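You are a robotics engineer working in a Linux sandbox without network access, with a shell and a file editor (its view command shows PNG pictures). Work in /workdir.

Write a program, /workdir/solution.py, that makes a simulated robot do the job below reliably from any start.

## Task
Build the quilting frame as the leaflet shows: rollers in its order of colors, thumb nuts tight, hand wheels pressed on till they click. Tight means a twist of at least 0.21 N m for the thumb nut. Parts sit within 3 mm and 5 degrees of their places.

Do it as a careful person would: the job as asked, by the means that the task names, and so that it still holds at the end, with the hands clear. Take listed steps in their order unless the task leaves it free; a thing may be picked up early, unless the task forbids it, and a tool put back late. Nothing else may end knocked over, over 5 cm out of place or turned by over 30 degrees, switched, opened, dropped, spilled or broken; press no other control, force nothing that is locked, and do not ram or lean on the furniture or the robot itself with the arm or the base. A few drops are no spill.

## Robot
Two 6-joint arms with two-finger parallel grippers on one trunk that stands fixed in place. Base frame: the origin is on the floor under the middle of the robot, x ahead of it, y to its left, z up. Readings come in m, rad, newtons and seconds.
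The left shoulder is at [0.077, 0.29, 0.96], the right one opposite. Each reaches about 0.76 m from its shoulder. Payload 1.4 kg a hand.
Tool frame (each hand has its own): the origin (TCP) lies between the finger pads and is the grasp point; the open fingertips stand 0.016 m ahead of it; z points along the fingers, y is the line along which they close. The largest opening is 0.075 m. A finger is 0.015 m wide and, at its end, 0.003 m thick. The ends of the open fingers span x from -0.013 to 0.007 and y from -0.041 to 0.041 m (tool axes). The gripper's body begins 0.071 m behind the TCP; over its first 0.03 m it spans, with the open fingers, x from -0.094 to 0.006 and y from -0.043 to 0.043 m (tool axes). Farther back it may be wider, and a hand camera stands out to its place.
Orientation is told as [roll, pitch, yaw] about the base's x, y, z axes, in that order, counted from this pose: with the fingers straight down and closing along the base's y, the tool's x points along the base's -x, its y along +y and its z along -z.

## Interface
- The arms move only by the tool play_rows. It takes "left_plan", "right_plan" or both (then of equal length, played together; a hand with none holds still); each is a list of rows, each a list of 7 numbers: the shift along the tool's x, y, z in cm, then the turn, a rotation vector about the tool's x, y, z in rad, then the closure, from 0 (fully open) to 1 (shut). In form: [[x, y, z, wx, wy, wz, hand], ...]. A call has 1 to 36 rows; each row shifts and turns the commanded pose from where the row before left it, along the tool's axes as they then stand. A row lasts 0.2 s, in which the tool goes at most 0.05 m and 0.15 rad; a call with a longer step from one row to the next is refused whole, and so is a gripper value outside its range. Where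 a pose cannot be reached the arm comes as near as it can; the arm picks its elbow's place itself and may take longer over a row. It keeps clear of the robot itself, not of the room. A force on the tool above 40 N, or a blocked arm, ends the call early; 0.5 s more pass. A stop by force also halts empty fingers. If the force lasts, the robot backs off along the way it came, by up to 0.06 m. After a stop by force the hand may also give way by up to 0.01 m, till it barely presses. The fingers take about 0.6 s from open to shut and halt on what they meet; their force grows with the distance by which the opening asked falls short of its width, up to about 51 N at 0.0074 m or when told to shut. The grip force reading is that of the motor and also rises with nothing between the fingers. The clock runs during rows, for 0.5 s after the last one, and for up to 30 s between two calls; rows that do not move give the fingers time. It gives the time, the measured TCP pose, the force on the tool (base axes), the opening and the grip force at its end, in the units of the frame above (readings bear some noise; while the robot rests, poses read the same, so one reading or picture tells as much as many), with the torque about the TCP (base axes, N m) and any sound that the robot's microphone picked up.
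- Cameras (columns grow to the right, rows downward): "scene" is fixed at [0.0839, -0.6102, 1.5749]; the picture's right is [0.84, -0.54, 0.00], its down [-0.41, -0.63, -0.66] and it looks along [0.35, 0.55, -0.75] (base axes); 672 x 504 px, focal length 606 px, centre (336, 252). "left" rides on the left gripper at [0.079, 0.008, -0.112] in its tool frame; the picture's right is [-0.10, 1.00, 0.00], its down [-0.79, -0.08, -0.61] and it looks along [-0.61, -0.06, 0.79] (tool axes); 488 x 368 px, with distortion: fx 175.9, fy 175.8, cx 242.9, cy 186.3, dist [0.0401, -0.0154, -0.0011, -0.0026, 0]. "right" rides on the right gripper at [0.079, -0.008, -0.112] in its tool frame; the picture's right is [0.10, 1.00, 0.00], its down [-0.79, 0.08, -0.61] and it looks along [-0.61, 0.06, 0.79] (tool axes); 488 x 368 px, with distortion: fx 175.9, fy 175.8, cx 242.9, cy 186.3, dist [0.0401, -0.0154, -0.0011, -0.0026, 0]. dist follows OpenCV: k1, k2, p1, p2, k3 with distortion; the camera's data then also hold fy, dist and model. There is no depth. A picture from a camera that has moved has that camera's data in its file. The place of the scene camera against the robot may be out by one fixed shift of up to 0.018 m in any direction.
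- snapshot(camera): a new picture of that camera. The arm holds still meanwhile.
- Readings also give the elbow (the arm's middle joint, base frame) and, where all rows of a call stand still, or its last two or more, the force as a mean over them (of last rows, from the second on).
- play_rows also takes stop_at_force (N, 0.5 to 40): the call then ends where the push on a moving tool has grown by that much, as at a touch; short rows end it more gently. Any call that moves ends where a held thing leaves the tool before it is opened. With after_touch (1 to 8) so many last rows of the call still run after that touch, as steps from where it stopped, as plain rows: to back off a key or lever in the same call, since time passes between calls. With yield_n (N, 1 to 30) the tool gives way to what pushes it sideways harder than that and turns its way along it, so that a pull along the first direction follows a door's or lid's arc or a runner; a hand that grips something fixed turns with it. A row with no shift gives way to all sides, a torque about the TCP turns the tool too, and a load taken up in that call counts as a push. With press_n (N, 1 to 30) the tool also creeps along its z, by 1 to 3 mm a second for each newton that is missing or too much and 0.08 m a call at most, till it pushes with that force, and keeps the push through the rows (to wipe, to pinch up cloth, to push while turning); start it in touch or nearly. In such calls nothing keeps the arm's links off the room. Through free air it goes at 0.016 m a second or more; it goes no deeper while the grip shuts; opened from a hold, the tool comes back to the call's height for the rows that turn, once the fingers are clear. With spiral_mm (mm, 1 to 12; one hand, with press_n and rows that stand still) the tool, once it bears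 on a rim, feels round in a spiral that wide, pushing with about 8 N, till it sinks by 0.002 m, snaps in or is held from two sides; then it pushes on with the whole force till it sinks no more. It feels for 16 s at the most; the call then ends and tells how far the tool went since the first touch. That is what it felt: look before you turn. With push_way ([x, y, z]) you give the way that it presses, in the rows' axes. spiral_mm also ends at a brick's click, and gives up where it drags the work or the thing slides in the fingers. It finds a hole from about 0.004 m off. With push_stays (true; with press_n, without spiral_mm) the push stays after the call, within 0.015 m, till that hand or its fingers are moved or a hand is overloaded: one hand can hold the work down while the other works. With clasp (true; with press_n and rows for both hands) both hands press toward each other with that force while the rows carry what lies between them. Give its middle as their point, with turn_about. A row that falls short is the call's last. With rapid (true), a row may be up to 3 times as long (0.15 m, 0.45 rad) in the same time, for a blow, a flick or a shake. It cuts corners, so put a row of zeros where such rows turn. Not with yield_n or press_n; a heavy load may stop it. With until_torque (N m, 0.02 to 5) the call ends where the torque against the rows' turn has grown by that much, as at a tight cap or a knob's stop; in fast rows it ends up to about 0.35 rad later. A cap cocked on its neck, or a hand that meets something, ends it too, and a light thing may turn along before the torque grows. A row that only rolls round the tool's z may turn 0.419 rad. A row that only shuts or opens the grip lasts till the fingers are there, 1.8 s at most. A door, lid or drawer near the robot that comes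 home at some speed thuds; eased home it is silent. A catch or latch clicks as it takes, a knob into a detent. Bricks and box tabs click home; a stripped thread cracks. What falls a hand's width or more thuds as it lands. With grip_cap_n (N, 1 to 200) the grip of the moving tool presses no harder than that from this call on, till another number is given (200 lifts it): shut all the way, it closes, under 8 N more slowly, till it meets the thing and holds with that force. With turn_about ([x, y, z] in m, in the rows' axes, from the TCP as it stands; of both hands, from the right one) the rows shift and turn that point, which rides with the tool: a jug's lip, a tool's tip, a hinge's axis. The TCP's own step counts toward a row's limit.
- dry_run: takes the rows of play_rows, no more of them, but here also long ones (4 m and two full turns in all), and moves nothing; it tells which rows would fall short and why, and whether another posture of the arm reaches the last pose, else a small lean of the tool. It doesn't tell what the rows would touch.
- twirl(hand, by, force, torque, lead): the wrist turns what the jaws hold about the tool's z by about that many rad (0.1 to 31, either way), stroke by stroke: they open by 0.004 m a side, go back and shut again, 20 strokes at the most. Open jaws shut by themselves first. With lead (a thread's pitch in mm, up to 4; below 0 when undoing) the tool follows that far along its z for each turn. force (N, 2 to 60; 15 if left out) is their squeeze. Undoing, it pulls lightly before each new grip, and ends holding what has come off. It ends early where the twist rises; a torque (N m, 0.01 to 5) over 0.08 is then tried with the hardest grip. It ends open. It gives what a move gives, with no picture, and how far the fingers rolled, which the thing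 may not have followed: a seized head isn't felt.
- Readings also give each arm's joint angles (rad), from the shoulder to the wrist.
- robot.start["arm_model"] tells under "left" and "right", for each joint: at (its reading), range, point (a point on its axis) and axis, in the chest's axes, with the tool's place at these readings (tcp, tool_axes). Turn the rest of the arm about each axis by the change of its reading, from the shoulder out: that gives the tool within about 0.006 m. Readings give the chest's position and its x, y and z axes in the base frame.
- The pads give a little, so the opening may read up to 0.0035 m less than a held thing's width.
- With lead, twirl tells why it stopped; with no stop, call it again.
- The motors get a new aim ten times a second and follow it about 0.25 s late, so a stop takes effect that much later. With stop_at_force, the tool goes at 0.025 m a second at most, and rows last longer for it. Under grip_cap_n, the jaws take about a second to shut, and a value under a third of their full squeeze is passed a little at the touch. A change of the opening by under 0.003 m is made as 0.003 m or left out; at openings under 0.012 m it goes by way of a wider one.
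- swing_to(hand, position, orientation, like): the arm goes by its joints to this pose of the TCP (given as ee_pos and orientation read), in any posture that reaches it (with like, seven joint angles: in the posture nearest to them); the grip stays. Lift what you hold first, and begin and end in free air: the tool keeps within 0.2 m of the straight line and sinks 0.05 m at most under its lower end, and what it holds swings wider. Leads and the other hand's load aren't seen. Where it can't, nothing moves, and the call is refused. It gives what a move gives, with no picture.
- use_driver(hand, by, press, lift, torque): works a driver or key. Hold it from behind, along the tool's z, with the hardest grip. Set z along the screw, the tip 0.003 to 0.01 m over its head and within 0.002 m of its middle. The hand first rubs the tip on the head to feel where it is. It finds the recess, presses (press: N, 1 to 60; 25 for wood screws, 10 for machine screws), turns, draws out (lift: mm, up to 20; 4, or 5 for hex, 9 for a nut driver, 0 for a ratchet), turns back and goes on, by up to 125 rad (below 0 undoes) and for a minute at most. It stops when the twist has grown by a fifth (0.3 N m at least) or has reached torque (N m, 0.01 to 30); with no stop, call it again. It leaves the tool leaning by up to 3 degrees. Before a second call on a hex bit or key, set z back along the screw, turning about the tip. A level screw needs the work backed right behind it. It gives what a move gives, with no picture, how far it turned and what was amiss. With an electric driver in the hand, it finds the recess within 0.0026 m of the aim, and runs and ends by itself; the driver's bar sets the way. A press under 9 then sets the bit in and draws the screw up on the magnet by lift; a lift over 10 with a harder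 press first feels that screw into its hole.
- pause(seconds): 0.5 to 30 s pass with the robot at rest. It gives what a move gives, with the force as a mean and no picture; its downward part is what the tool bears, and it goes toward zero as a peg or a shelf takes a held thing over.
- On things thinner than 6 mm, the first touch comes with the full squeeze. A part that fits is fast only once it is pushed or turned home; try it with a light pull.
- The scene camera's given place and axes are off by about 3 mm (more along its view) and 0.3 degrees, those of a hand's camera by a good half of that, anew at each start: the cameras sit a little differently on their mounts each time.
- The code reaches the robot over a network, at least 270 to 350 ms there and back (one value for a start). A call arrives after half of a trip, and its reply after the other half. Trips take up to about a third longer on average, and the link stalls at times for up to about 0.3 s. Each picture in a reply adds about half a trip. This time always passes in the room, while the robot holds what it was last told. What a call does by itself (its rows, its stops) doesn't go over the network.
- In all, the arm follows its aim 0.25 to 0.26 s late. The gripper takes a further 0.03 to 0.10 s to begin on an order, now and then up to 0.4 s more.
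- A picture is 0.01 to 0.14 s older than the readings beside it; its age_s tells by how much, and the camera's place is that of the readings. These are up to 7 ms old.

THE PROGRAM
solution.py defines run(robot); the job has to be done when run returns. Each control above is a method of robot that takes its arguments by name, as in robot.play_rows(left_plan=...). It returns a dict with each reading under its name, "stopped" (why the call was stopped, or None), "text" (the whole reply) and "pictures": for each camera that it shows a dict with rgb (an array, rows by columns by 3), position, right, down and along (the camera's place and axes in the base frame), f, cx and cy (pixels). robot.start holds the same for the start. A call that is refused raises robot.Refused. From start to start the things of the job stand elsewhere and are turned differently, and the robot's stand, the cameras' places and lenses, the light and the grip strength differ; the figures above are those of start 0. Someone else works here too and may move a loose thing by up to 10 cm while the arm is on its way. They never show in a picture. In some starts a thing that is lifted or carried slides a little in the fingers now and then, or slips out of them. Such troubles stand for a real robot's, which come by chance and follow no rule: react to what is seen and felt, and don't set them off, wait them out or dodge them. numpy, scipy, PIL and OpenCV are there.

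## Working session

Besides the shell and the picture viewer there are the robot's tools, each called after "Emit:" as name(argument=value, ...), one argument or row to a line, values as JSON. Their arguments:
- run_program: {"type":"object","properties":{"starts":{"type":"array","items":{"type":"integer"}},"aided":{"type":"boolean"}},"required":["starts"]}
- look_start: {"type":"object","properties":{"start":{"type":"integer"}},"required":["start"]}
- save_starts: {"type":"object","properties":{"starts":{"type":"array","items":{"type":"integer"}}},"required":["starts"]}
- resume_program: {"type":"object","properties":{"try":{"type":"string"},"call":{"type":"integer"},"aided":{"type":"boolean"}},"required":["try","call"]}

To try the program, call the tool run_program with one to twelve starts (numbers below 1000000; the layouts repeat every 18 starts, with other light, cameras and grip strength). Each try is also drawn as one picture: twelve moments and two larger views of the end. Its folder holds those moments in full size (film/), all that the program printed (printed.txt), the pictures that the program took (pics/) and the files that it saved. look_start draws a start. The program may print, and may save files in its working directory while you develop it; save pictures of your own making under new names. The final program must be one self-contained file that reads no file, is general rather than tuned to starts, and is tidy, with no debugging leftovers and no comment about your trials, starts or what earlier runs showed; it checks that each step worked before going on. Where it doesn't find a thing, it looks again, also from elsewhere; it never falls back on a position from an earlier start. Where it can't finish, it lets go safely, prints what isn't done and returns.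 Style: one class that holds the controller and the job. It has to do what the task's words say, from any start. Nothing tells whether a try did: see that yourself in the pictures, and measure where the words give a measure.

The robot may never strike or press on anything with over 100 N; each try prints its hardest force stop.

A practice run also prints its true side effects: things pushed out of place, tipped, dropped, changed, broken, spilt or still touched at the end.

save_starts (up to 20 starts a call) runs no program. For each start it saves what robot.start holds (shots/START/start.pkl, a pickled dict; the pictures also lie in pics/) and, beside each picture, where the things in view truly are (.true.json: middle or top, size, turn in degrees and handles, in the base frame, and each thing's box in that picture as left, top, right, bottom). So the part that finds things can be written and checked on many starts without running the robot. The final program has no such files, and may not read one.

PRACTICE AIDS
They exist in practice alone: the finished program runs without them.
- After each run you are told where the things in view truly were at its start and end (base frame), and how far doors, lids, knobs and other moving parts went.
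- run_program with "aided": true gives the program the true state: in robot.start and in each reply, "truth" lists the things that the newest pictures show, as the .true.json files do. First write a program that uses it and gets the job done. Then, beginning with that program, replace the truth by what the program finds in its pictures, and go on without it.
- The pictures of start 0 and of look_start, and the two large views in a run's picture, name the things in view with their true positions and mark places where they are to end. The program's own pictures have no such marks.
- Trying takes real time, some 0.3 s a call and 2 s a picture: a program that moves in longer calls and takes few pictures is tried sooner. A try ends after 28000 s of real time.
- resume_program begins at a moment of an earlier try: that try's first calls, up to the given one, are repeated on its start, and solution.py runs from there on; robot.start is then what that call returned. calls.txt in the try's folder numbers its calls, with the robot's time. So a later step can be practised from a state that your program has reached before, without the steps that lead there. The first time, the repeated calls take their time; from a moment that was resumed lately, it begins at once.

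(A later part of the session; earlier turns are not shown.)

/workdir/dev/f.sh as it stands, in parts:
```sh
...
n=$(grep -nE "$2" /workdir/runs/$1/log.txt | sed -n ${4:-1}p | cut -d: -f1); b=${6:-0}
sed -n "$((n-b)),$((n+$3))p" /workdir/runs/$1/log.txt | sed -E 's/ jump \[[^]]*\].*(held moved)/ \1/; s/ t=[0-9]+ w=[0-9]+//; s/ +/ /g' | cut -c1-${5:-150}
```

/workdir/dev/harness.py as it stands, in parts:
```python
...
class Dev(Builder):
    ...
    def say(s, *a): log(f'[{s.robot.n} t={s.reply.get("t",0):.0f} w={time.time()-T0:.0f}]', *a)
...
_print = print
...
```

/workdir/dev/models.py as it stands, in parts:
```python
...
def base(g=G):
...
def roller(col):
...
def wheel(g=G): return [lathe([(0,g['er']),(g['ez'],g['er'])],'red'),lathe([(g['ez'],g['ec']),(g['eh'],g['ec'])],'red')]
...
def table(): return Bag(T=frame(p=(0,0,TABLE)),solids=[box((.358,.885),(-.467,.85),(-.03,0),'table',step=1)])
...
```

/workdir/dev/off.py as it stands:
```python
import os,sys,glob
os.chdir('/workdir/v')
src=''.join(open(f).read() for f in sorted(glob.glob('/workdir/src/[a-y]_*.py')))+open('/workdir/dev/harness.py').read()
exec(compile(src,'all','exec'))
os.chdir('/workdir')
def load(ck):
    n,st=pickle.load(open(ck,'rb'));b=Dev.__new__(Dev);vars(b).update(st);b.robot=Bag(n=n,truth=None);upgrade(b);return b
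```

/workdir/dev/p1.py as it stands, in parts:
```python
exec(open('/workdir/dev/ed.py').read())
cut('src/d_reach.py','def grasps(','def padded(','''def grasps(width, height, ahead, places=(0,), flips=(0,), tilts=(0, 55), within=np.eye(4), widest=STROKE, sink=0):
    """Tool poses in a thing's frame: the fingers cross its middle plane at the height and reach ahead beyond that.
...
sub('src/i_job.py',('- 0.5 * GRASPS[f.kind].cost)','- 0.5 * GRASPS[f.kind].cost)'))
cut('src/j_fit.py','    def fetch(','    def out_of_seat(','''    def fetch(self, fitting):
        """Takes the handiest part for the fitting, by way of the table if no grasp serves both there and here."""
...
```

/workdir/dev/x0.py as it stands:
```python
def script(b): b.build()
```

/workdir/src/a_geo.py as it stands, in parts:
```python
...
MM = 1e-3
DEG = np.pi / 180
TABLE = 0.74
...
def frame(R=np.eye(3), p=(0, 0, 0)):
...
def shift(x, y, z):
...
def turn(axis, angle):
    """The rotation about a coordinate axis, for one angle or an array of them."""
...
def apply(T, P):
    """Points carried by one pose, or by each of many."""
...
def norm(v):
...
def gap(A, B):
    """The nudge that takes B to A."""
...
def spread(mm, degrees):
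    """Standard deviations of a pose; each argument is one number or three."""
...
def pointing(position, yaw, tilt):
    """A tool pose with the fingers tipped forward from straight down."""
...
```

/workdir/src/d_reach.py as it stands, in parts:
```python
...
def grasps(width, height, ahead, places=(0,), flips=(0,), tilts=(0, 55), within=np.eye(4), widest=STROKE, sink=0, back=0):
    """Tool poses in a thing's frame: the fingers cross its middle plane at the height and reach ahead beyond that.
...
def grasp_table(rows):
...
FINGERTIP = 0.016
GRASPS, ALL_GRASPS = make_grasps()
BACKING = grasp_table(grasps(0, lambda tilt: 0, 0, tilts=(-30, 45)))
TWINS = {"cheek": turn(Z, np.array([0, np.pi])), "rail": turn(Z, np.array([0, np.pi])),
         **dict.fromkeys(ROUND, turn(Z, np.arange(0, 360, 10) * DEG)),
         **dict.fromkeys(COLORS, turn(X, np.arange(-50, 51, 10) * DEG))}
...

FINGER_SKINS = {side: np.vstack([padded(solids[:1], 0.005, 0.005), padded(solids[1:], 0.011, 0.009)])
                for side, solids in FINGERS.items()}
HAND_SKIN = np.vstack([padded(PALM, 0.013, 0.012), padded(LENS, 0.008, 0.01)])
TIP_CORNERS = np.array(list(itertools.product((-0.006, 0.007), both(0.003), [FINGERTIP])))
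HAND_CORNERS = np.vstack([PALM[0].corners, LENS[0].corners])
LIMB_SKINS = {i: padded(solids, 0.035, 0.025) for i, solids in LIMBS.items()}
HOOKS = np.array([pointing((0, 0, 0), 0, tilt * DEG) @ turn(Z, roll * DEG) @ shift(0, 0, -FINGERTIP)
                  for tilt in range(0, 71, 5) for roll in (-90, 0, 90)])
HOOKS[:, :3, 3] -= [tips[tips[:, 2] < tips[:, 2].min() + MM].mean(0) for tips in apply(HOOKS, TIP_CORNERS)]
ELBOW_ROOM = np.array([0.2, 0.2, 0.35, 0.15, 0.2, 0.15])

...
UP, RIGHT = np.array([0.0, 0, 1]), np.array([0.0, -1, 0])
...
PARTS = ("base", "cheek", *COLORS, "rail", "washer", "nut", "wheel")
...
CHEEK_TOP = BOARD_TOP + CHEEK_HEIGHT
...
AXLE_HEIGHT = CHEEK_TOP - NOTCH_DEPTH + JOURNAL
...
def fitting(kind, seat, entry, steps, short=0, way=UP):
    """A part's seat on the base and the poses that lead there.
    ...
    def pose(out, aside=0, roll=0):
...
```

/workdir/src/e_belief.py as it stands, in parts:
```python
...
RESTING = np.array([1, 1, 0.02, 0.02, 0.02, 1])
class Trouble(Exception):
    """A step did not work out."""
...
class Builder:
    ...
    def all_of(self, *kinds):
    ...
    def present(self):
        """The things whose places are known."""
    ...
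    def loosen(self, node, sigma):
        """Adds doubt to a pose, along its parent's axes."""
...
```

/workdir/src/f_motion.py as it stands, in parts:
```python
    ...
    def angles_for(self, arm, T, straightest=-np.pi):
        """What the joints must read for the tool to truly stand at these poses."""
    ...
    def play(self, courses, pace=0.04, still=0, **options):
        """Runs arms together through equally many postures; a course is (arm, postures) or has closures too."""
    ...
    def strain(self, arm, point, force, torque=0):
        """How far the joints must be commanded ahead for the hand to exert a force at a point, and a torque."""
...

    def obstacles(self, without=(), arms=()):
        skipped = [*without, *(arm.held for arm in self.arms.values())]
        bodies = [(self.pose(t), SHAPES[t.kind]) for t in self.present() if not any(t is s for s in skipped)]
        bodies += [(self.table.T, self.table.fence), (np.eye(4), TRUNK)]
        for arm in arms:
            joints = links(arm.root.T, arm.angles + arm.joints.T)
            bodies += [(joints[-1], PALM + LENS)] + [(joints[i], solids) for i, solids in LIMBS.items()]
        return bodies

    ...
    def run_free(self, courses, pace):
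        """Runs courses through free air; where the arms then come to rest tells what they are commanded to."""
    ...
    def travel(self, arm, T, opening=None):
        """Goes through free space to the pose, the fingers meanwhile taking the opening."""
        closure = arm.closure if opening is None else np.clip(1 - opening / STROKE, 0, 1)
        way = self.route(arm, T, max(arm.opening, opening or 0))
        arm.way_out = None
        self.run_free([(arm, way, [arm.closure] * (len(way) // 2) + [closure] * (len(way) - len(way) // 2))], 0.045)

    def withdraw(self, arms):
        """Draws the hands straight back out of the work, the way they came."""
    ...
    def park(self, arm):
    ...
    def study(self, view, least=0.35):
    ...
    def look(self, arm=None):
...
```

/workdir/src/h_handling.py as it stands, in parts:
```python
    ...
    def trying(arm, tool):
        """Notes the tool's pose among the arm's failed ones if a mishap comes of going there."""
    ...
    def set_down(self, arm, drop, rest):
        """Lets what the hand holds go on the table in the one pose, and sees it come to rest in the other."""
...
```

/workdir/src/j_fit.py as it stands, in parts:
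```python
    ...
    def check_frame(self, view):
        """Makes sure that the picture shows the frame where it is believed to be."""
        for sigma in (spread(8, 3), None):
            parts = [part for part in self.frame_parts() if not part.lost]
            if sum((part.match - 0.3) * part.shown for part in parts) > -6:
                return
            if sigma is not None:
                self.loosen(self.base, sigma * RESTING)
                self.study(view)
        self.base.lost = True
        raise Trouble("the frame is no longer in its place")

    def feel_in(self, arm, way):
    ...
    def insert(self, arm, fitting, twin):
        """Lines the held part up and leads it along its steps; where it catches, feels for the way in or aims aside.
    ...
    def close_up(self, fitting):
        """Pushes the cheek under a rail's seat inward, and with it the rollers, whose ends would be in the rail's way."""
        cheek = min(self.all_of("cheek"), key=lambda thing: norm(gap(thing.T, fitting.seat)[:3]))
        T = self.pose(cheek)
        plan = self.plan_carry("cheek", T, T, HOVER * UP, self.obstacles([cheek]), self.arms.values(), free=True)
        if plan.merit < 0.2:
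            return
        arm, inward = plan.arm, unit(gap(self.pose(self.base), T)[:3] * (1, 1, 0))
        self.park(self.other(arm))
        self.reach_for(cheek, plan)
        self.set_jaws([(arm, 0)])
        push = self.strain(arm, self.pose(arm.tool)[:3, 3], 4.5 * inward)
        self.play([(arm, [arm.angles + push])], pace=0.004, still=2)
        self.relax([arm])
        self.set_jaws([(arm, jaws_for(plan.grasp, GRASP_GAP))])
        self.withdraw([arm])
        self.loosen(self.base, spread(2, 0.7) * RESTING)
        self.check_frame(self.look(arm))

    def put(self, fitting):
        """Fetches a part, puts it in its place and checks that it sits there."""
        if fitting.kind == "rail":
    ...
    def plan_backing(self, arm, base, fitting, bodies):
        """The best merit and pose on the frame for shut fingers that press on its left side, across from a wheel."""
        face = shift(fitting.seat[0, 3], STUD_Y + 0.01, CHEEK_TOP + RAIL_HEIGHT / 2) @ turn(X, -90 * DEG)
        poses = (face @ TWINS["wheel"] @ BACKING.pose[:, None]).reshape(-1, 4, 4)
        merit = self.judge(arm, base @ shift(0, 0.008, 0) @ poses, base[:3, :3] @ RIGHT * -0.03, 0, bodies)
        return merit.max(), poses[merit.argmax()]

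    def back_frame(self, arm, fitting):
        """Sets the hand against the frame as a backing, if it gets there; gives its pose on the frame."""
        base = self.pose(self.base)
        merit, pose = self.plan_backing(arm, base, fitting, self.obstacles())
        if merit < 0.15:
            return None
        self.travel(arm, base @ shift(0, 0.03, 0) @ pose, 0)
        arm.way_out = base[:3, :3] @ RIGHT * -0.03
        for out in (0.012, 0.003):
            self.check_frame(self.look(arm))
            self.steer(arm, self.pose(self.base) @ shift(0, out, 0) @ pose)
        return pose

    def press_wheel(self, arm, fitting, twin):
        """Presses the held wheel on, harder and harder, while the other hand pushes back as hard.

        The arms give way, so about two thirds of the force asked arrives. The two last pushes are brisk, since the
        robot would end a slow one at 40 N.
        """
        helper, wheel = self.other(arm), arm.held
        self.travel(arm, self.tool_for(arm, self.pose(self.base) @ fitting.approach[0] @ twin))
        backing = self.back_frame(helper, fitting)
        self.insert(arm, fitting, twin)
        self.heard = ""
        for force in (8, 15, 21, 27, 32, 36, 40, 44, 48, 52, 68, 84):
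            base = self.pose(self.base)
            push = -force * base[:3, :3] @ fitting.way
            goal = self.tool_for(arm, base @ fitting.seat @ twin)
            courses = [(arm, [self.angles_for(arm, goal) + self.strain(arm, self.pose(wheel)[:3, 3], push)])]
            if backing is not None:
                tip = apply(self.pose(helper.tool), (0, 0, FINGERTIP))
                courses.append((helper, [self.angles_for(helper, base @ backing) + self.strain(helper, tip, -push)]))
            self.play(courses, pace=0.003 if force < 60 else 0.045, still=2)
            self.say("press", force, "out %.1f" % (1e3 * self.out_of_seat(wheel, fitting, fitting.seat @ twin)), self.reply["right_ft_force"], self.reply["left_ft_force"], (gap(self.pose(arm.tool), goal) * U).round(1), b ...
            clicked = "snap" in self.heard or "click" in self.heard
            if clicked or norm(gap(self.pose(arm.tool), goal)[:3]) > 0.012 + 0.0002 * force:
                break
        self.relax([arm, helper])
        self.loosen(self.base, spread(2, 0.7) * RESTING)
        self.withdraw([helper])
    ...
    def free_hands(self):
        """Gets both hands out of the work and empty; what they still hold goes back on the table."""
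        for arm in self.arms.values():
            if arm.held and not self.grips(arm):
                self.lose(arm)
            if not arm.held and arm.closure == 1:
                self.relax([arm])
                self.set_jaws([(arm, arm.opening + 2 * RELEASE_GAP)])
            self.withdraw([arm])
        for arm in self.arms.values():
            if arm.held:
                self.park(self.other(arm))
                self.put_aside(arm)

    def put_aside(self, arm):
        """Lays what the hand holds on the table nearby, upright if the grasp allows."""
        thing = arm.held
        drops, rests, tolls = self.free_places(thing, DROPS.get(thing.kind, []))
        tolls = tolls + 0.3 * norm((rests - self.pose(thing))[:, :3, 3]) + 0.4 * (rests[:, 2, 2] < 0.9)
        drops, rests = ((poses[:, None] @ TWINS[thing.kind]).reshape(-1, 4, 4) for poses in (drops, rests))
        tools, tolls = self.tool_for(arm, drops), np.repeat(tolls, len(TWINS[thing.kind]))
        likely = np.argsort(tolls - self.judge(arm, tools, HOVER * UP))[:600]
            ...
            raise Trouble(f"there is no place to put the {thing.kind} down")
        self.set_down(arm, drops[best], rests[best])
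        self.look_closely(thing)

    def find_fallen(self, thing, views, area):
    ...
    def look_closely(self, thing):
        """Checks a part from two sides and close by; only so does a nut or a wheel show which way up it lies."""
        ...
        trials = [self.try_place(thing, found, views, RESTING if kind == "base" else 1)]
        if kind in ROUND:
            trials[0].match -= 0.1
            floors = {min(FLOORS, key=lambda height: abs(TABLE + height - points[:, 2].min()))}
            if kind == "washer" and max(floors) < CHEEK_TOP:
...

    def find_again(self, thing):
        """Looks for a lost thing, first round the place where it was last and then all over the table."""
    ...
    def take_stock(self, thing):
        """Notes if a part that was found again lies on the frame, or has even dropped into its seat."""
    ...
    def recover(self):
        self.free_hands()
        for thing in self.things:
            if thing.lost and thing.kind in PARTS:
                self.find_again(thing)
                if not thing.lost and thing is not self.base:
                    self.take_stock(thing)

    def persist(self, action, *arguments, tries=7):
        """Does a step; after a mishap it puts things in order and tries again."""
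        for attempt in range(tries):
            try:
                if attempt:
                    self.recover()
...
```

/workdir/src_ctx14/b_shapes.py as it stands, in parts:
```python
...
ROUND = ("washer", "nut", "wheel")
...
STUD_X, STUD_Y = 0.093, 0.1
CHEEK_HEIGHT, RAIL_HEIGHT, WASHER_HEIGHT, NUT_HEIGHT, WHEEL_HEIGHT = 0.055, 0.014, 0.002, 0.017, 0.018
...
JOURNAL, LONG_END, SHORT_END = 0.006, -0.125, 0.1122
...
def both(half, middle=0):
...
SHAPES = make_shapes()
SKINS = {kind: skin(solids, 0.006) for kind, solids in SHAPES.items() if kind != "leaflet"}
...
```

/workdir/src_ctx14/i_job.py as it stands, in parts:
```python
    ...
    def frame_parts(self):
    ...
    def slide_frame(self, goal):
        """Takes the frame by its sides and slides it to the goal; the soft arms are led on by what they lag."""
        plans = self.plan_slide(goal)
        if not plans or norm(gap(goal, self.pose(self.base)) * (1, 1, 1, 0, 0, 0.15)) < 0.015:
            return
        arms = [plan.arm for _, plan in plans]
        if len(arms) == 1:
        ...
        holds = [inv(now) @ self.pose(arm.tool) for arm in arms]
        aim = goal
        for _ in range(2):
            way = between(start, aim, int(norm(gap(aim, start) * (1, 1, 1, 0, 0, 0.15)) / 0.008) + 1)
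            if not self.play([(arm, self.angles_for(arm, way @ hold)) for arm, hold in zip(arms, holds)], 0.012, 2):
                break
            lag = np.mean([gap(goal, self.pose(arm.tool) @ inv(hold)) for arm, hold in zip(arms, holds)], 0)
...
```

```bash
cd /workdir; cat src/g_finding.py | sed -n 1,173p; cat > dev/q56.py <<'E'
exec(open('/workdir/dev/off.py').read())
for d in sys.argv[1:]:
    for f in sorted(glob.glob(f'runs/{d}/ck_*.pkl'), key=lambda f: pickle.load(open(f,'rb'))[0]):
        b = load(f)
        if b.robot.n > 800 or 'survey' in f: _print(d, os.path.basename(f), b.robot.n, [(round((t.T[2,3]-TABLE)*1e3,1), round(np.sqrt(np.diag(b.cov)[t.at][2])*1e3,2), t.T[2,2].round(2)) for t in b.all_of('wheel') if t.parent is None], [len(a.flops) for a in b.arms.values()])
E
python3 dev/q56.py 032_start101 032_start91
```

```text
    # ------------------------------------------------------------ finding things

    def prepare(self, view):
        """Notes for each pixel the height of the nearest known body, and which paint it shows."""
        with self.as_in(view):
            view.T = self.pose(view.camera)
            known = [(self.pose(t), SHAPES[t.kind]) for t in self.present()]
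            bodies = known + self.screens(view.camera)
        grid = np.stack(np.meshgrid(*(np.arange(1.5, n, 4) for n in view.size)), -1)
        ways = rays(view, grid.reshape(-1, 2))
        depth, body, _, _ = cast(view.T[:3, 3], ways, bodies)
        height = np.where(body >= len(known), 9, np.where(body < 0, 0, view.T[2, 3] + depth * ways[:, 2]))
        height = height.reshape(grid.shape[:2]).astype(np.float32)
        view.cover = cv2.dilate(cv2.resize(height, view.size.tolist(), interpolation=cv2.INTER_NEAREST), np.ones((3, 3)))
        if view.shares is None:
            view.shares = paint_shares(view)

    def find_table(self, views):
        """The table's frame lies on its top, square to the edge that faces the robot, and over the robot's middle."""
        xs, ys = np.arange(-0.1, 1, 0.004), np.arange(-1, 1, 0.004)
        for view in views:
            self.prepare(view)
        share, seen = plan_view(views, PAINT["table"], [shift(0, 0, TABLE)], xs, ys)
        slope = np.stack(np.gradient(cv2.GaussianBlur(share, (0, 0), 1)), -1)
        rows, columns = np.nonzero(cv2.erode(np.uint8(seen > 0), np.ones((7, 7))) & (norm(slope) > 0.05))
        edges, nears = [], np.arange(0.15, 0.55, 0.002)
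        for angle in np.arange(-75, 75, 0.25) * DEG:
            way = turn(Z, angle)[:2, X]
            votes = np.histogram(way @ (xs[rows], ys[columns]), nears, weights=slope[rows, columns] @ way)[0]
            votes = np.convolve(votes, (1, 2, 3, 3, 3, 2, 1), "same")
            edges.append((votes.max(), angle, nears[votes.argmax()] + MM))
        votes, angle, near = max(edges)
        self.say("TABLE", round(votes), angle / DEG, near)  # DEV
        if votes < 30:
            raise Trouble("the table is not in view")
        beyond = box((near + 0.32, 1), (-0.4, 0.3), (0, 0.3), "unknown")
        self.table = Bag(T=turn(Z, angle) @ shift(0, 0, TABLE), near=near,
                         backdrop=[box((near, near + 0.5), both(1), (-0.03, 0), "table")],
                         fence=[box((-0.4, near), (0.44, 1), (-0.5, 0.32), "robot"), beyond])

    def view_of(self, point, yaw=None, distance=0.3):
        """A picture of a place from above, by the free hand that gets there best; without a yaw, from any side."""
        yaw = self.rng.uniform(-1, 1) if yaw is None else yaw
        offers = []
        for arm in self.arms.values():
            swing = np.arctan2(*(point - arm.foot[:3, 3])[1::-1])
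            options = list(itertools.product(np.arange(-60, 61, 15) * DEG, np.arange(0, 50, 10) * DEG))
            poses = np.array([pointing(point, swing + a, tilt) @ shift(0.28 * distance - 0.079, 0, 0.112 - 0.96 * distance)
                              for a, tilt in options])
            angles = posture(arm.root.T, poses)
            free = room(arm.root.T, angles, STROKE, self.obstacles(), self.load(arm), extra=0.02)
            merit = np.minimum(np.minimum(comfort(arm, angles - arm.joints.T), free), 1) - 0.2 * (arm.held is not None)
            offers += [(m - 0.3 * tilt - 0.2 * abs(a - yaw) - 0.3 * norm(point - arm.foot[:3, 3]), arm, T)
                       for m, (a, tilt), T in zip(merit, options, poses) if m > 0.5]
        for _, arm, T in sorted(offers, key=lambda offer: -offer[0])[:12:3]:
            self.park(self.other(arm))
            with suppress(NoWay):
                self.travel(arm, T, None if arm.held else STROKE)
                return self.snap(arm)
        return self.snap()

    def sweep(self, yaws):
        """Pictures all along the table."""
        views = [self.view_of(apply(self.table.T, (self.table.near + 0.19, y, 0)), yaw)
                 for y, yaw in zip(np.linspace(-0.38, 0.42, len(yaws)), yaws)]
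        return views + [self.snap()]

    def propose(self, kind, rest, views, count, area):
        """The likeliest poses of a thing that rests this way, by where its paints show in the plan view."""
        cell = 0.002 if SIZES[kind] < 0.05 else 0.003
        xs, ys = np.arange(self.table.near - 0.04, self.table.near + 0.5, cell), np.arange(-0.56, 0.66, cell)
        marks = []
        for solid in MARKS[kind]:
            corners = apply(rest, solid.corners)
            low, high = corners[:, 2].min(), corners[:, 2].max()
            planes = [self.table.T @ shift(0, 0, low + part * (high - low)) for part in (0.3, 0.8)]
            share, seen = plan_view(views, solid.paint, planes, xs, ys)
            marks.append((corners, np.where(seen > 0, share, 0.15).astype(np.float32)))
        round_ = SIZES[kind] < 0.05 and abs(rest[2, 2]) > 0.9
        span = (-9, 10) if kind == "leaflet" else (0, 1 if round_ else 360 if len(marks) > 1 or abs(rest[2, 2]) < 0.9 else 180)
        yaws = np.arange(*span, 3 if SIZES[kind] > 0.05 else 20) * DEG
        best, best_yaw = np.full((2, len(xs), len(ys)), -1.0)
        for yaw in yaws:
            merit = np.mean([cv2.filter2D(share, -1, stencil(apply(turn(Z, yaw), corners), cell))
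                             for corners, share in marks], 0)
            best_yaw[merit > best], best = yaw, np.maximum(best, merit)
        grid, poses = np.stack(np.meshgrid(xs, ys, indexing="ij"), -1), []
        if area:
            within = inv(area[0]) @ self.table.T
            best[np.any(np.abs(grid @ within[:2, :2].T + within[:2, 3]) > area[1], -1)] = -1
        while len(poses) < count and best.max() > (0.35 * poses[0][0] if poses else 0.05):
            at = np.unravel_index(best.argmax(), best.shape)
            poses.append((best[at], self.table.T @ shift(*grid[at], 0) @ turn(Z, best_yaw[at]) @ rest))
            along, across = np.moveaxis((grid - grid[at]) @ turn(Z, best_yaw[at])[:2, :2], -1, 0)
            best[(np.abs(along) < 0.012 + 0.7 * SIZES[kind]) & (np.abs(across) < 0.02)] = -1
        return poses

    def richest(self, views, things):
        """The pictures, those first that show most of the things."""
        def shown(view):
            with self.as_in(view):
                return self.edges_in(view, things).weight.sum()
        return sorted(views, key=shown, reverse=True)

    def try_place(self, thing, T, views, free=RESTING):
        """Fits the thing near a pose in the pictures that show it best; gives the match, and changes nothing."""
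        before = self.remember()
        self.attach(thing, None, ROUGH[thing.kind] * free, T)
        trial = Bag(good=0, shown=0, ends=0)
        for view in self.richest(views, [thing])[:3]:
            with self.as_in(view):
                self.forget_slack(view)
                self.fit(view, [thing], 0.35)
            trial.good += thing.match * thing.shown
            trial.shown += thing.shown
            trial.ends += thing.ends
        trial.T, trial.match = thing.T, trial.good / (trial.shown + 8)
        self.restore(*before)
        return trial

    def could_rest(self, kind, T, without=()):
        """Whether something bears a thing at this pose, and it sticks in nothing."""
        points, bodies = apply(T, SKINS[kind]), self.obstacles(without)[:-2] + [(self.table.T, self.table.backdrop)]
        core = 0.6 * points + 0.4 * points.mean(0)
        borne = not self.stages or clearance(points, bodies).min() < 0.0055
        return borne and np.mean(clearance(core, bodies) < -0.0025) < 0.1

    def find(self, things, views, rests, hints=(), free=RESTING, spare=1):
        """Looks for lost things of one kind in the pictures; a roller lies the way round that its ends fit better."""
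        kind = things[0].kind
        for view in views:
            self.prepare(view)
        offers, taken = [], [self.pose(thing) for thing in self.all_of(kind) if not thing.lost]
        proposals = [pair for rest, area in rests for pair in self.propose(kind, rest, views, len(things) + spare, area)]
        for merit, T in sorted(proposals, key=lambda pair: -pair[0])[:16] + [(0.2, T) for T in hints]:
            twins = [T, T @ turn(Z, np.pi)] if kind in COLORS else [T]
            trials = sorted((self.try_place(things[0], twin, views, free) for twin in twins), key=lambda trial: -trial.ends)
            trials[0].merit = trials[0].match + 0.5 * merit
            offers.append(trials[0])
        offers.sort(key=lambda offer: -offer.merit)
        self.offers = offers  # DEV
        for offer in offers:
            lost = [thing for thing in things if thing.lost]
            apart = all(norm(apply(inv(T), offer.T[:3, 3]) / (SIZES[kind], 0.015, 1)) > 1 for T in taken)
            likely = offer.match > 0.38 and offer.merit > 0.58
            if lost and apart and likely and (kind not in PARTS or self.could_rest(kind, offer.T)):
                self.attach(lost[0], None, 0.4 * ROUGH[kind] * free, offer.T)
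                lost[0].lost, lost[0].origin = False, offer.T
                taken.append(offer.T)

    def find_cradle(self, cradle, views):
        """The cradle lies under the rollers."""
        rollers = [thing for thing in self.things if thing.kind in COLORS and not thing.lost]
        trials = [self.try_place(cradle, roller.T @ shift(0, y, -CRADLE_AXIS), views)
                  for roller in rollers[:1] for y in SLOTS]
        best = max(trials, key=lambda trial: trial.match, default=None)
        if best and best.match > 0.35:
            self.attach(cradle, None, spread(1.5, 1) * RESTING, best.T)
            cradle.lost = False

    def calibrate(self, views):
        """Learns the errors of arms and cameras afresh from the things found so far."""
        poses, cov = self.untaught
        self.restore(poses, np.pad(cov, (0, len(self.cov) - len(cov))))
        for k in (X, Y):
            together = [node.at.start + k for node in [self.scene] + [arm.root for arm in self.arms.values()]]
            self.cov[np.ix_(together, together)] += 0.008 ** 2
        found = [thing for thing in self.things if not thing.lost]
        for thing in found:
            self.loosen(thing, spread(1.5, 0.5) * RESTING)
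        for view in self.richest(views, found):
            self.study(view, least=0.55)
032_start101 ck_survey.pkl 31 [(0.1, 0.03, 1.0), (0.1, 0.03, 1.0), (0.1, 0.03, 1.0)] [0, 0]
032_start101 ck_drag833.pkl 833 [(0.1, 0.03, 1.0), (0.1, 0.03, 1.0), (0.1, 0.03, 1.0)] [0, 0]
032_start101 ck_k15.pkl 833 [(0.1, 0.03, 1.0), (0.1, 0.03, 1.0), (0.1, 0.03, 1.0)] [0, 0]
032_start101 ck_lost1042.pkl 1042 [(59.6, 0.7, 1.0), (-3.3, 0.02, 1.0), (-4.5, 0.02, 1.0)] [0, 3]
032_start101 ck_drag1119.pkl 1119 [(-3.3, 0.02, 1.0), (-4.5, 0.03, 1.0)] [0, 3]
032_start101 ck_k16.pkl 1119 [(-3.3, 0.02, 1.0), (-4.5, 0.03, 1.0)] [0, 3]
032_start101 ck_drag1121.pkl 1121 [(-3.3, 0.02, 1.0), (-4.5, 0.03, 1.0)] [0, 3]
032_start91 ck_survey.pkl 16 [(0.1, 0.03, 1.0), (0.1, 0.03, 1.0), (0.1, 0.03, 1.0)] [0, 0]
032_start91 ck_k14.pkl 912 [(0.1, 0.03, 1.0), (0.1, 0.03, 1.0), (0.1, 0.03, 1.0)] [0, 0]
032_start91 ck_k15.pkl 1014 [(0.1, 0.03, 1.0), (0.1, 0.03, 1.0), (0.1, 0.03, 1.0)] [0, 0]
032_start91 ck_k16.pkl 1563 [(-3.2, 0.03, 0.99), (0.1, 0.04, 1.0)] [0, 6]
032_start91 ck_k17.pkl 1626 [(-3.2, 0.03, 0.99)] [0, 6]
032_start91 ck_drag1626.pkl 1626 [(-3.2, 0.03, 0.99)] [0, 6]
032_start91 ck_drag1628.pkl 1628 [(-3.2, 0.03, 0.99)] [0, 6]
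```

```bash
cd /workdir; cp -r src src_ctx15; python3 - <<'E'
import sys; sys.path.insert(0,'dev'); from ed import *
sub('src/d_reach.py',
('BACKING = grasp_table(grasps(0, lambda tilt: 0, 0, tilts=(-30, 45)))\n', ''),
('''HOOKS = np.array([pointing((0, 0, 0), 0, tilt * DEG) @ turn(Z, roll * DEG) @ shift(0, 0, -FINGERTIP)
                  for tilt in range(0, 71, 5) for roll in (-90, 0, 90)])
HOOKS[:, :3, 3] -= [tips[tips[:, 2] < tips[:, 2].min() + MM].mean(0) for tips in apply(HOOKS, TIP_CORNERS)]
''', '''HOOKS, BACKING = tip_poses(range(0, 71, 5), (-90, 0, 90)), tip_poses(range(-30, 46, 5), (0,))
'''),
('''TIP_CORNERS = np.array(list(itertools.product((-0.006, 0.007), both(0.003), [FINGERTIP])))
''', ''),
('''FINGER_SKINS = {side''', '''def tip_poses(tilts, rolls):
    """Tool poses in which the lowest edge of the shut fingers lies at the origin."""
    poses = np.array([pointing((0, 0, 0), 0, tilt * DEG) @ turn(Z, roll * DEG) for tilt in tilts for roll in rolls])
    corners = list(itertools.product((-0.006, 0.007), both(0.003), [FINGERTIP]))
    poses[:, :3, 3] -= [tips[tips[:, 2] < tips[:, 2].min() + MM].mean(0) for tips in apply(poses, corners)]
    return poses


FINGER_SKINS = {side'''))
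sub('src/j_fit.py',
('''        """The best merit and pose on the frame for shut fingers that press on its left side, across from a wheel."""
        face = shift(fitting.seat[0, 3], STUD_Y + 0.01, CHEEK_TOP + RAIL_HEIGHT / 2) @ turn(X, -90 * DEG)
        poses = (face @ TWINS["wheel"] @ BACKING.pose[:, None]).reshape(-1, 4, 4)
''', '''        """The best merit and pose on the frame for shut fingers that bear on a roller's end, across from its wheel."""
        end = shift(fitting.seat[0, 3], SHORT_END, AXLE_HEIGHT) @ turn(X, -90 * DEG)
        poses = (end @ TWINS["wheel"] @ BACKING[:, None]).reshape(-1, 4, 4)
'''),
('''    def back_frame(self, arm, fitting):
        """Sets the hand against the frame as a backing, if it gets there; gives its pose on the frame."""''',
'''    def back_roller(self, arm, fitting):
        """Sets the hand against the roller as a backing, if it gets there; gives its pose on the frame."""'''),
('self.back_frame(helper', 'self.back_roller(helper'),
('for out in (0.012, 0.003):', 'for out in (0.012, 0.005, 0.002):'),
('''                tip = apply(self.pose(helper.tool), (0, 0, FINGERTIP))
''', '''                tip = apply(base, (fitting.seat[0, 3], SHORT_END, AXLE_HEIGHT))
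'''),
('''        """Makes sure that the picture shows the frame where it is believed to be."""
        for sigma in (spread(8, 3), None):
            parts = [part for part in self.frame_parts() if not part.lost]
            if sum((part.match - 0.3) * part.shown for part in parts) > -6:
                return
            if sigma is not None:
                self.loosen(self.base, sigma * RESTING)
                self.study(view)
        self.base.lost = True
        raise Trouble("the frame is no longer in its place")
''', '''        """Makes sure that the frame is where it is believed to be; in doubt the fixed camera has the last word."""
        def evidence():
            return sum((part.match - 0.3) * part.shown for part in self.frame_parts() if not part.lost)

        if evidence() < -6:
            for part in self.frame_parts():
                self.loosen(part, (spread(8, 3) if part is self.base else spread(0.8, 0.2)) * RESTING)
            self.study(view)
        if evidence() < -6:
            self.look()
            self.say("FRAME DOUBT", evidence())  # DEV
            self.base.lost = evidence() < 15
        if self.base.lost:
            raise Trouble("the frame is no longer in its place")
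'''),
('''        tolls = tolls + 0.3 * norm((rests - self.pose(thing))[:, :3, 3]) + 0.4 * (rests[:, 2, 2] < 0.9)
''', '''        away, beside = (norm((rests - self.pose(t))[:, :3, 3]) for t in (thing, self.base))
        tolls = tolls + 0.3 * away + 0.4 * (rests[:, 2, 2] < 0.9) + 0.5 * (beside < 0.22)
'''),
('''        self.set_down(arm, drops[best], rests[best])
        self.look_closely(thing)
''', '''        with self.trying(arm, tools[best]):
            self.set_down(arm, drops[best], rests[best])
        self.look_closely(thing)
'''),
('''        if kind in ROUND:
            trials[0].match -= 0.1
''', '''        sunk = max(TABLE - apply(trials[0].T, SKINS[kind])[:, 2].min(), 0) * (kind != "base")
        trials[0].T = shift(0, 0, sunk) @ trials[0].T
        if kind in ROUND:
            trials[0].match -= 0.1 + 60 * sunk
'''),
('''        """Gets both hands out of the work and empty; what they still hold goes back on the table."""''',
 '''        """Gets both hands out of the work."""'''),
('''            self.withdraw([arm])
        for arm in self.arms.values():
            if arm.held:
''', '''            self.withdraw([arm])

    def empty_hands(self):
        for arm in self.arms.values():
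            if arm.held:
'''),
('''        self.free_hands()
        for thing in self.things:
            if thing.lost and thing.kind in PARTS:
                self.find_again(thing)
                if not thing.lost and thing is not self.base:
                    self.take_stock(thing)
''', '''        self.free_hands()
        if self.base.lost:
            self.find_again(self.base)
        if self.base.lost:
            raise Trouble("the frame is not to be found")
        self.empty_hands()
        for thing in self.things:
            if thing.lost and thing.kind in PARTS:
                self.find_again(thing)
                if not thing.lost:
                    self.take_stock(thing)
'''),
('''        self.free_hands()
        for arm in self.arms.values():
            self.park(arm)
''', '''        self.free_hands()
        self.empty_hands()
        for arm in self.arms.values():
            self.park(arm)
'''))
sub('src/f_motion.py',
('''        arm.way_out = None
        self.run_free([(arm, way, [arm.closure] * (len(way) // 2) + [closure] * (len(way) - len(way) // 2))], 0.045)
''', '''        arm.way_out = 0.05 * UP
        self.run_free([(arm, way, [arm.closure] * (len(way) // 2) + [closure] * (len(way) - len(way) // 2))], 0.045)
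        arm.way_out = None
'''))
E
grep -n "self.present()\|obstacles(" src/*.py | wc -l; grep -n "could_rest\|base.lost" src/*.py
```

```text
20
src/e_belief.py:63:        return [thing for thing in self.things if not (thing.lost or thing.parent is self.base and self.base.lost)]
src/g_finding.py:122:    def could_rest(self, kind, T, without=()):
src/g_finding.py:147:            if lost and apart and likely and (kind not in PARTS or self.could_rest(kind, offer.T)):
src/h_handling.py:70:        places.append((thing.origin, thing.origin, 0 if self.could_rest(kind, thing.origin, [thing]) else 9))
src/i_job.py:34:        if self.base.lost or leaflet.lost:
src/j_fit.py:57:            self.base.lost = evidence() < 15
src/j_fit.py:58:        if self.base.lost:
src/j_fit.py:332:        if kind != "base" and not self.base.lost:
src/j_fit.py:406:        if self.base.lost:
src/j_fit.py:408:        if self.base.lost:
```

```bash
cd /workdir; python3 - <<'E'
import sys; sys.path.insert(0,'dev'); from ed import *
sub('src/f_motion.py',
('''    def obstacles(self, without=(), arms=()):
        skipped = [*without, *(arm.held for arm in self.arms.values())]
        bodies = [(self.pose(t), SHAPES[t.kind]) for t in self.present() if not any(t is s for s in skipped)]
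''', '''    def obstacles(self, without=(), arms=()):
        """All that a hand could meet; the frame counts at its last known place even while it is sought."""
        skipped = [*without, *(arm.held for arm in self.arms.values())]
        known = [t for t in self.things if not t.lost or t is self.base and self.stages]
        bodies = [(self.pose(t), SHAPES[t.kind]) for t in known if not any(t is s for s in skipped)]
'''))
sub('src/g_finding.py',
('''        points, bodies = apply(T, SKINS[kind]), self.obstacles(without)[:-2] + [(self.table.T, self.table.backdrop)]
''', '''        without = self.frame_parts() if kind == "base" else without
        points, bodies = apply(T, SKINS[kind]), self.obstacles(without)[:-2] + [(self.table.T, self.table.backdrop)]
'''))
sub('src/i_job.py',
('''        """Takes the frame by its sides and slides it to the goal; the soft arms are led on by what they lag."""
''', '''        """Takes the frame by its sides and slides it to the goal; the soft arms are led on by what they lag.

        The hands bear down meanwhile, and draw the rails apart, so that neither rides up on a roller.
        """
'''),
('''        aim = goal
        for _ in range(2):
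''', '''        aim, strains = goal, []
        for (part, plan), hold in zip(plans, holds):
            move, outward = gap(goal @ hold, now @ hold)[:3], now[:3, Y] * np.sign(part.T[1, 3])
            force = 5 * move / max(norm(move), 0.02) + 3 * outward * (part.kind == "rail" and len(arms) == 2) - 4 * UP
            strains.append(self.strain(plan.arm, (now @ hold)[:3, 3], force))
        for _ in range(2):
'''),
('''            if not self.play([(arm, self.angles_for(arm, way @ hold)) for arm, hold in zip(arms, holds)], 0.012, 2):
''', '''            courses = [(arm, self.angles_for(arm, way @ hold) + strain) for arm, hold, strain in zip(arms, holds, strains)]
            if not self.play(courses, 0.012, 2):
'''))
E
grep -n "back_frame" dev/*.py | head; cat dev/dall.sh; cat dev/layouts.txt; ls runs/032_start88/ck_*; cat dev/mk.sh; grep -n "CHECKPOINT" runs/032_start88/log.txt | cut -c1-80
```

```text
dev/dry.py:31:    def back_frame(s,arm,x):
dev/dry.py:32:        s.backing=arm; p=super().back_frame(arm,x); s.out.append('back-' if p is None else 'back+'); return p
#!/bin/bash
# dall.sh ck... : dry runs on two cores
export OMP_NUM_THREADS=1 OPENBLAS_NUM_THREADS=1; cd /workdir
printf '%s\n' "$@" | xargs -P2 -I{} sh -c 'python3 dev/dry.py runs/{}/ck_survey.pkl > v/dry_{}.txt 2>&1'
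for r in "$@"; do cut -c1-420 v/dry_$r.txt; done
028_start54 028_start55 028_start56 028_start57 028_start58 028_start59 028_start60 027_start43 028_start62 027_start45 028_start64 x83 028_start66 024_start13 024_start14 027_start51 027_start52 027_start53
runs/032_start88/ck_k1.pkl
runs/032_start88/ck_k10.pkl
runs/032_start88/ck_k11.pkl
runs/032_start88/ck_k12.pkl
runs/032_start88/ck_k13.pkl
runs/032_start88/ck_k14.pkl
runs/032_start88/ck_k15.pkl
runs/032_start88/ck_k16.pkl
runs/032_start88/ck_k2.pkl
runs/032_start88/ck_k3.pkl
runs/032_start88/ck_k4.pkl
runs/032_start88/ck_k5.pkl
runs/032_start88/ck_k6.pkl
runs/032_start88/ck_k7.pkl
runs/032_start88/ck_k8.pkl
runs/032_start88/ck_k9.pkl
runs/032_start88/ck_lost30.pkl
runs/032_start88/ck_lost330.pkl
runs/032_start88/ck_survey.pkl
#!/bin/bash
# mk.sh script.py [checkpoint ...]  -> solution.py (dev build); the checkpoint is picked by the robot's time
cd /workdir; cat src/[a-y]_*.py dev/harness.py $1 > solution.py; shift
python3 - "$@" <<P
import pickle,numpy,sys
cks={}
for f in sys.argv[1:]:
    n,st=pickle.load(open(f,'rb')); print(f,'call',n); cks['/workdir/'+f]=(st['reply']['t'],list(st['reply']['left_ee_pos']))
open('solution.py','a').write('CK=%r\n'%cks)
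P
python3 -m py_compile solution.py
30:[16 t=37 w=123] CHECKPOINT survey
44:[30 t=92 w=161] CHECKPOINT lost30
94:[74 t=202 w=299] CHECKPOINT k1
163:[129 t=317 w=446] CHECKPOINT k2
218:[183 t=442 w=585] CHECKPOINT k3
256:[213 t=506 w=658] CHECKPOINT k4
294:[243 t=568 w=722] CHECKPOINT k5
360:[311 t=730 w=907] CHECKPOINT k6
378:[330 t=772 w=943] CHECKPOINT lost330
437:[385 t=898 w=1072] CHECKPOINT k7
469:[412 t=958 w=1147] CHECKPOINT k8
516:[449 t=1029 w=1249] CHECKPOINT k9
549:[476 t=1084 w=1317] CHECKPOINT k10
581:[502 t=1139 w=1387] CHECKPOINT k11
750:[672 t=1554 w=2192] CHECKPOINT k12
988:[917 t=2383 w=5084] CHECKPOINT k13
1140:[1070 t=2782 w=5850] CHECKPOINT k14
1248:[1173 t=3084 w=6544] CHECKPOINT k15
1329:[1257 t=3298 w=6890] CHECKPOINT k16
```

```bash
cd /workdir; sed -i 's/back_frame/back_roller/g' dev/dry.py; dev/mk.sh dev/x0.py runs/032_start88/ck_k11.pkl; (nice -n 10 dev/dall.sh $(cat dev/layouts.txt) > v/dall.txt 2>&1 &)
```

```text
runs/032_start88/ck_k11.pkl call 502
```

Emit:
resume_program(
  try="032_start88",
  call=502,
  aided=true,
)

```text
start 88: the program ran to its end; ended at 3193 s after 767 calls; force stops 0; side effects: none; picture: runs/033_start88/film.png
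truly, at the start (base frame, m): frame base middle [0.556, -0.01, 0.792], turned -91.0 degrees; side cheek middle [0.543, -0.182, 0.767], turned -88.0 degrees; cap rail middle [0.555, -0.309, 0.747], turned -92.0 degrees; side cheek middle [0.566, -0.244, 0.767], turned -81.0 degrees; cap rail middle [0.55, -0.359, 0.747], turned -88.0 degrees; orange roller middle [0.572, 0.174, 0.76], turned -92.0 degrees; white roller middle [0.576, 0.278, 0.76], turned -92.0 degrees; blue roller middle [0.574, 0.226, 0.76], turned -92.0 degrees; washer middle [0.445, 0.455, 0.756], turned -12.0 degrees; washer middle [0.497, 0.444, 0.756], turned -12.0 degrees; washer middle [0.55, 0.432, 0.756], turned -12.0 degrees; washer middle [0.603, 0.421, 0.756], turned -12.0 degrees; hand wheel middle [0.416, 0.324, 0.749], turned -2.0 degrees; hand wheel middle [0.556, 0.35, 0.749], turned -28.0 degrees; hand wheel middle [0.65, 0.357, 0.749], turned -32.0 degrees; thumb nut middle [0.44, -0.421, 0.748], turned -17.0 degrees
truly, at the end (base frame, m): frame base middle [0.559, -0.005, 0.792], turned -92.0 degrees; side cheek middle [0.561, 0.096, 0.785], turned -92.0 degrees; cap rail middle [0.561, 0.094, 0.82], turned -92.0 degrees; side cheek middle [0.556, -0.104, 0.785], turned -92.0 degrees; cap rail middle [0.555, -0.105, 0.82], turned -92.0 degrees; orange roller middle [0.501, -0.01, 0.806], turned -1.0 degrees; white roller middle [0.559, -0.012, 0.806], turned 178.0 degrees; blue roller middle [0.616, -0.013, 0.806], turned -2.0 degrees; washer middle [0.47, 0.097, 0.828], turned -21.0 degrees; washer middle [0.655, 0.091, 0.828], turned -35.0 degrees; hand wheel middle [0.498, -0.124, 0.806], turned 179.0 degrees; hand wheel middle [0.613, -0.127, 0.806], turned 178.0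 degrees; hand wheel middle [0.556, -0.125, 0.806], turned -1.0 degrees; thumb nut middle [0.463, -0.102, 0.837], turned 15.0 degrees; thumb nut middle [0.649, -0.108, 0.837], turned 30.0 degrees; thumb nut middle [0.655, 0.092, 0.837], turned 33.0 degrees
The wheel catches on its way in.
The quilting frame is built.
```

```bash
cd /workdir; grep -E "press|snap|FRAME|!!" runs/033_start88/log.txt | grep -v "torque grew" | sed -E 's/ t=[0-9]+ w=[0-9]+//; s/ +/ /g' | cut -c1-170; python3 dev/q54.py 033; python3 dev/q55.py 033; python3 dev/q52.py 033; grep -cE "back\+" v/dall.txt; grep -E "Not done|Mishap|back-|Error" v/dall.txt | cut -c1-200; wc -l v/dall.txt
```

```text
 !! 1123 play_rows stopped in row 3 (right hand): it sank and bears again, or is held from two sides; the commanded pose is now the measured one {}
[1125] press 8 out -2.4 [-5.0, -5.8, 2.2] [-7.7, 8.3, 2.9] [ 2. 2.4 0.9 0. 0.2 -0.3] [-0.3 -0.2 -1.9 0.1 -0. 0. ]
[1126] press 15 out -4.1 [-3.0, -9.5, 1.2] [-4.4, 12.9, -0.3] [ 1.2 4.1 0.5 0. 0.3 -0.2] [-1.2 -1.9 -2.1 -0. 0.2 0. ]
[1127] press 21 out -6.0 [-4.9, -14.5, 2.0] [-2.9, 16.5, 1.6] [ 1. 6. 0.7 -0.1 -0.1 0. ] [-1.6 -3.6 -2.4 0. 0.3 -0.2]
[1128] press 27 out -7.5 [-6.8, -17.6, 3.0] [2.2, 20.0, -0.7] [ 0.3 7.5 0.4 -0.1 -0. 0.2] [-2.1 -5.3 -2.5 0.1 0.2 -0.4]
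 !! 1129 play_rows None {'heard': 'snap'}
[1129] press 32 out -8.9 [5.7, -20.9, -3.5] [-1.6, 24.6, -1.5] [-0.7 8.9 -0.1 0. -0.1 -0.1] [-2.6 -7.2 -1.9 0.1 0.1 -0.5]
[1188] press 8 out -1.1 [-1.6, -7.2, 2.3] [-0.6, 7.7, 0.8] [ 0.9 1. -0.1 0. 0. -0.1] [-1.2 -1.1 -1.4 0. -0. -0.2]
[1189] press 15 out -3.0 [0.2, -11.8, -2.0] [-5.0, 12.8, 0.9] [ 0.3 3. 0.3 -0. -0.2 0.1] [-1.7 -2.6 -1.4 0. 0. -0.3]
[1190] press 21 out -4.1 [0.0, -16.9, -3.4] [4.1, 15.9, -4.7] [-0. 4. 0.3 -0. -0.2 0.3] [-2.4 -3.8 -0.7 0.1 0.2 -0.5]
[1191] press 27 out -5.3 [-4.9, -18.2, 5.0] [1.5, 20.4, -0.8] [-0.5 5.3 0.1 -0. -0.3 0.4] [-2.6 -5.2 -0.9 0. 0. -0.6]
[1192] press 32 out -6.1 [-3.8, -21.9, 3.3] [-7.0, 23.5, 2.7] [-0.2 6.1 -0.3 -0. -0.4 0.5] [-3.1 -6.2 -1.1 0. 0.1 -0.7]
[1193] press 36 out -7.1 [-3.2, -23.4, 3.7] [1.2, 26.5, 0.7] [-0.5 7.1 -0.3 -0. -0.4 0.6] [-3.6 -7. -1.1 -0.1 0.1 -0.8]
[1194] press 40 out -8.1 [0.6, -25.2, -0.8] [0.4, 30.1, 0.5] [-1.2 8.1 -0.7 -0. -0.4 0.6] [-4.4 -8.3 -1.6 -0.1 0.2 -0.8]
 !! 1195 play_rows None {'heard': 'snap'}
[1195] press 44 out -9.2 [-5.5, -27.8, 0.6] [0.9, 32.2, 1.0] [-1.7 9.2 -0.5 -0. -0.4 0.8] [-4.3 -8.8 -1.3 -0.1 0.2 -1. ]
[1257] press 8 out -0.6 [-1.2, -6.2, -1.3] [0.1, 4.4, 1.3] [ 0.1 0.6 -0.2 0.3 0.1 -0. ] [-1. -0.6 -0.7 -0. -0.3 -0.4]
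[1258] press 15 out -1.8 [3.0, -12.4, -2.5] [-6.4, 8.0, 2.4] [-0.5 1.8 -0.5 0.2 0.2 0.1] [ 1.7 -2. 1.7 -0.1 -0.8 -0.6]
 !! 1259 play_rows None {'heard': 'snap'}
[1259] press 21 out -3.2 [-5.9, -11.0, 1.2] [-3.4, 13.1, 0.9] [-0.6 3.2 -0.1 -0.1 0.4 0.3] [ 0.9 -3.3 1.2 0.1 -0.7 -0.7]
033_start88 517:1/0 811:1/0 1062:0/0
033_start88 517 [514. -10.] -11 at [-23. 103.  89.] z [ 0.3  0.  -1. ] | at [-21. -96.  92.] z [ 0.1  0.1 -1. ]
033_start88 518 [497.   9.] -1 [-4  0 -1  0 -3  0] lift [1] | [-7  3 -1  0 -2  0] lift [0]
033_start88 519 [488.  12.] 1 [-4  0 -1  1 -3 -1] lift [0] | [-8  4 -1  0 -3  0] lift [0]
033_start88 520 [488.  12.] 1 [-1 -1  1  1 -3 -1] lift [1] | [-5  4  0  0 -4  0] lift [0]
t88 1125 OK  32 x 58 dx 0.3 dz 0.7 dist 114.0 last 114.0 | wheel -121.0 roller -0.6 | L cheek 101.0 rail 99.0 R cheek -99.0 rail -100.0
t88 1188 OK  44 x 1 dx 1.2 dz 0.2 dist 115.0 last 114.0 | wheel -121.0 roller 0.3 | L cheek 101.0 rail 99.0 R cheek -99.0 rail -99.1
t88 1257 OK  21 x -57 dx 2.0 dz 0.0 dist 114.0 last 114.0 | wheel -121.1 roller -0.7 | L cheek 101.0 rail 99.0 R cheek -99.0 rail -100.1
18
126 v/dall.txt
```

```bash
cd /workdir; dev/mk.sh dev/x0.py; du -sh runs; df -h . | tail -1
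```

```text
7.5G	runs
/dev/vda        252G  9.2G   72G  12% /
```

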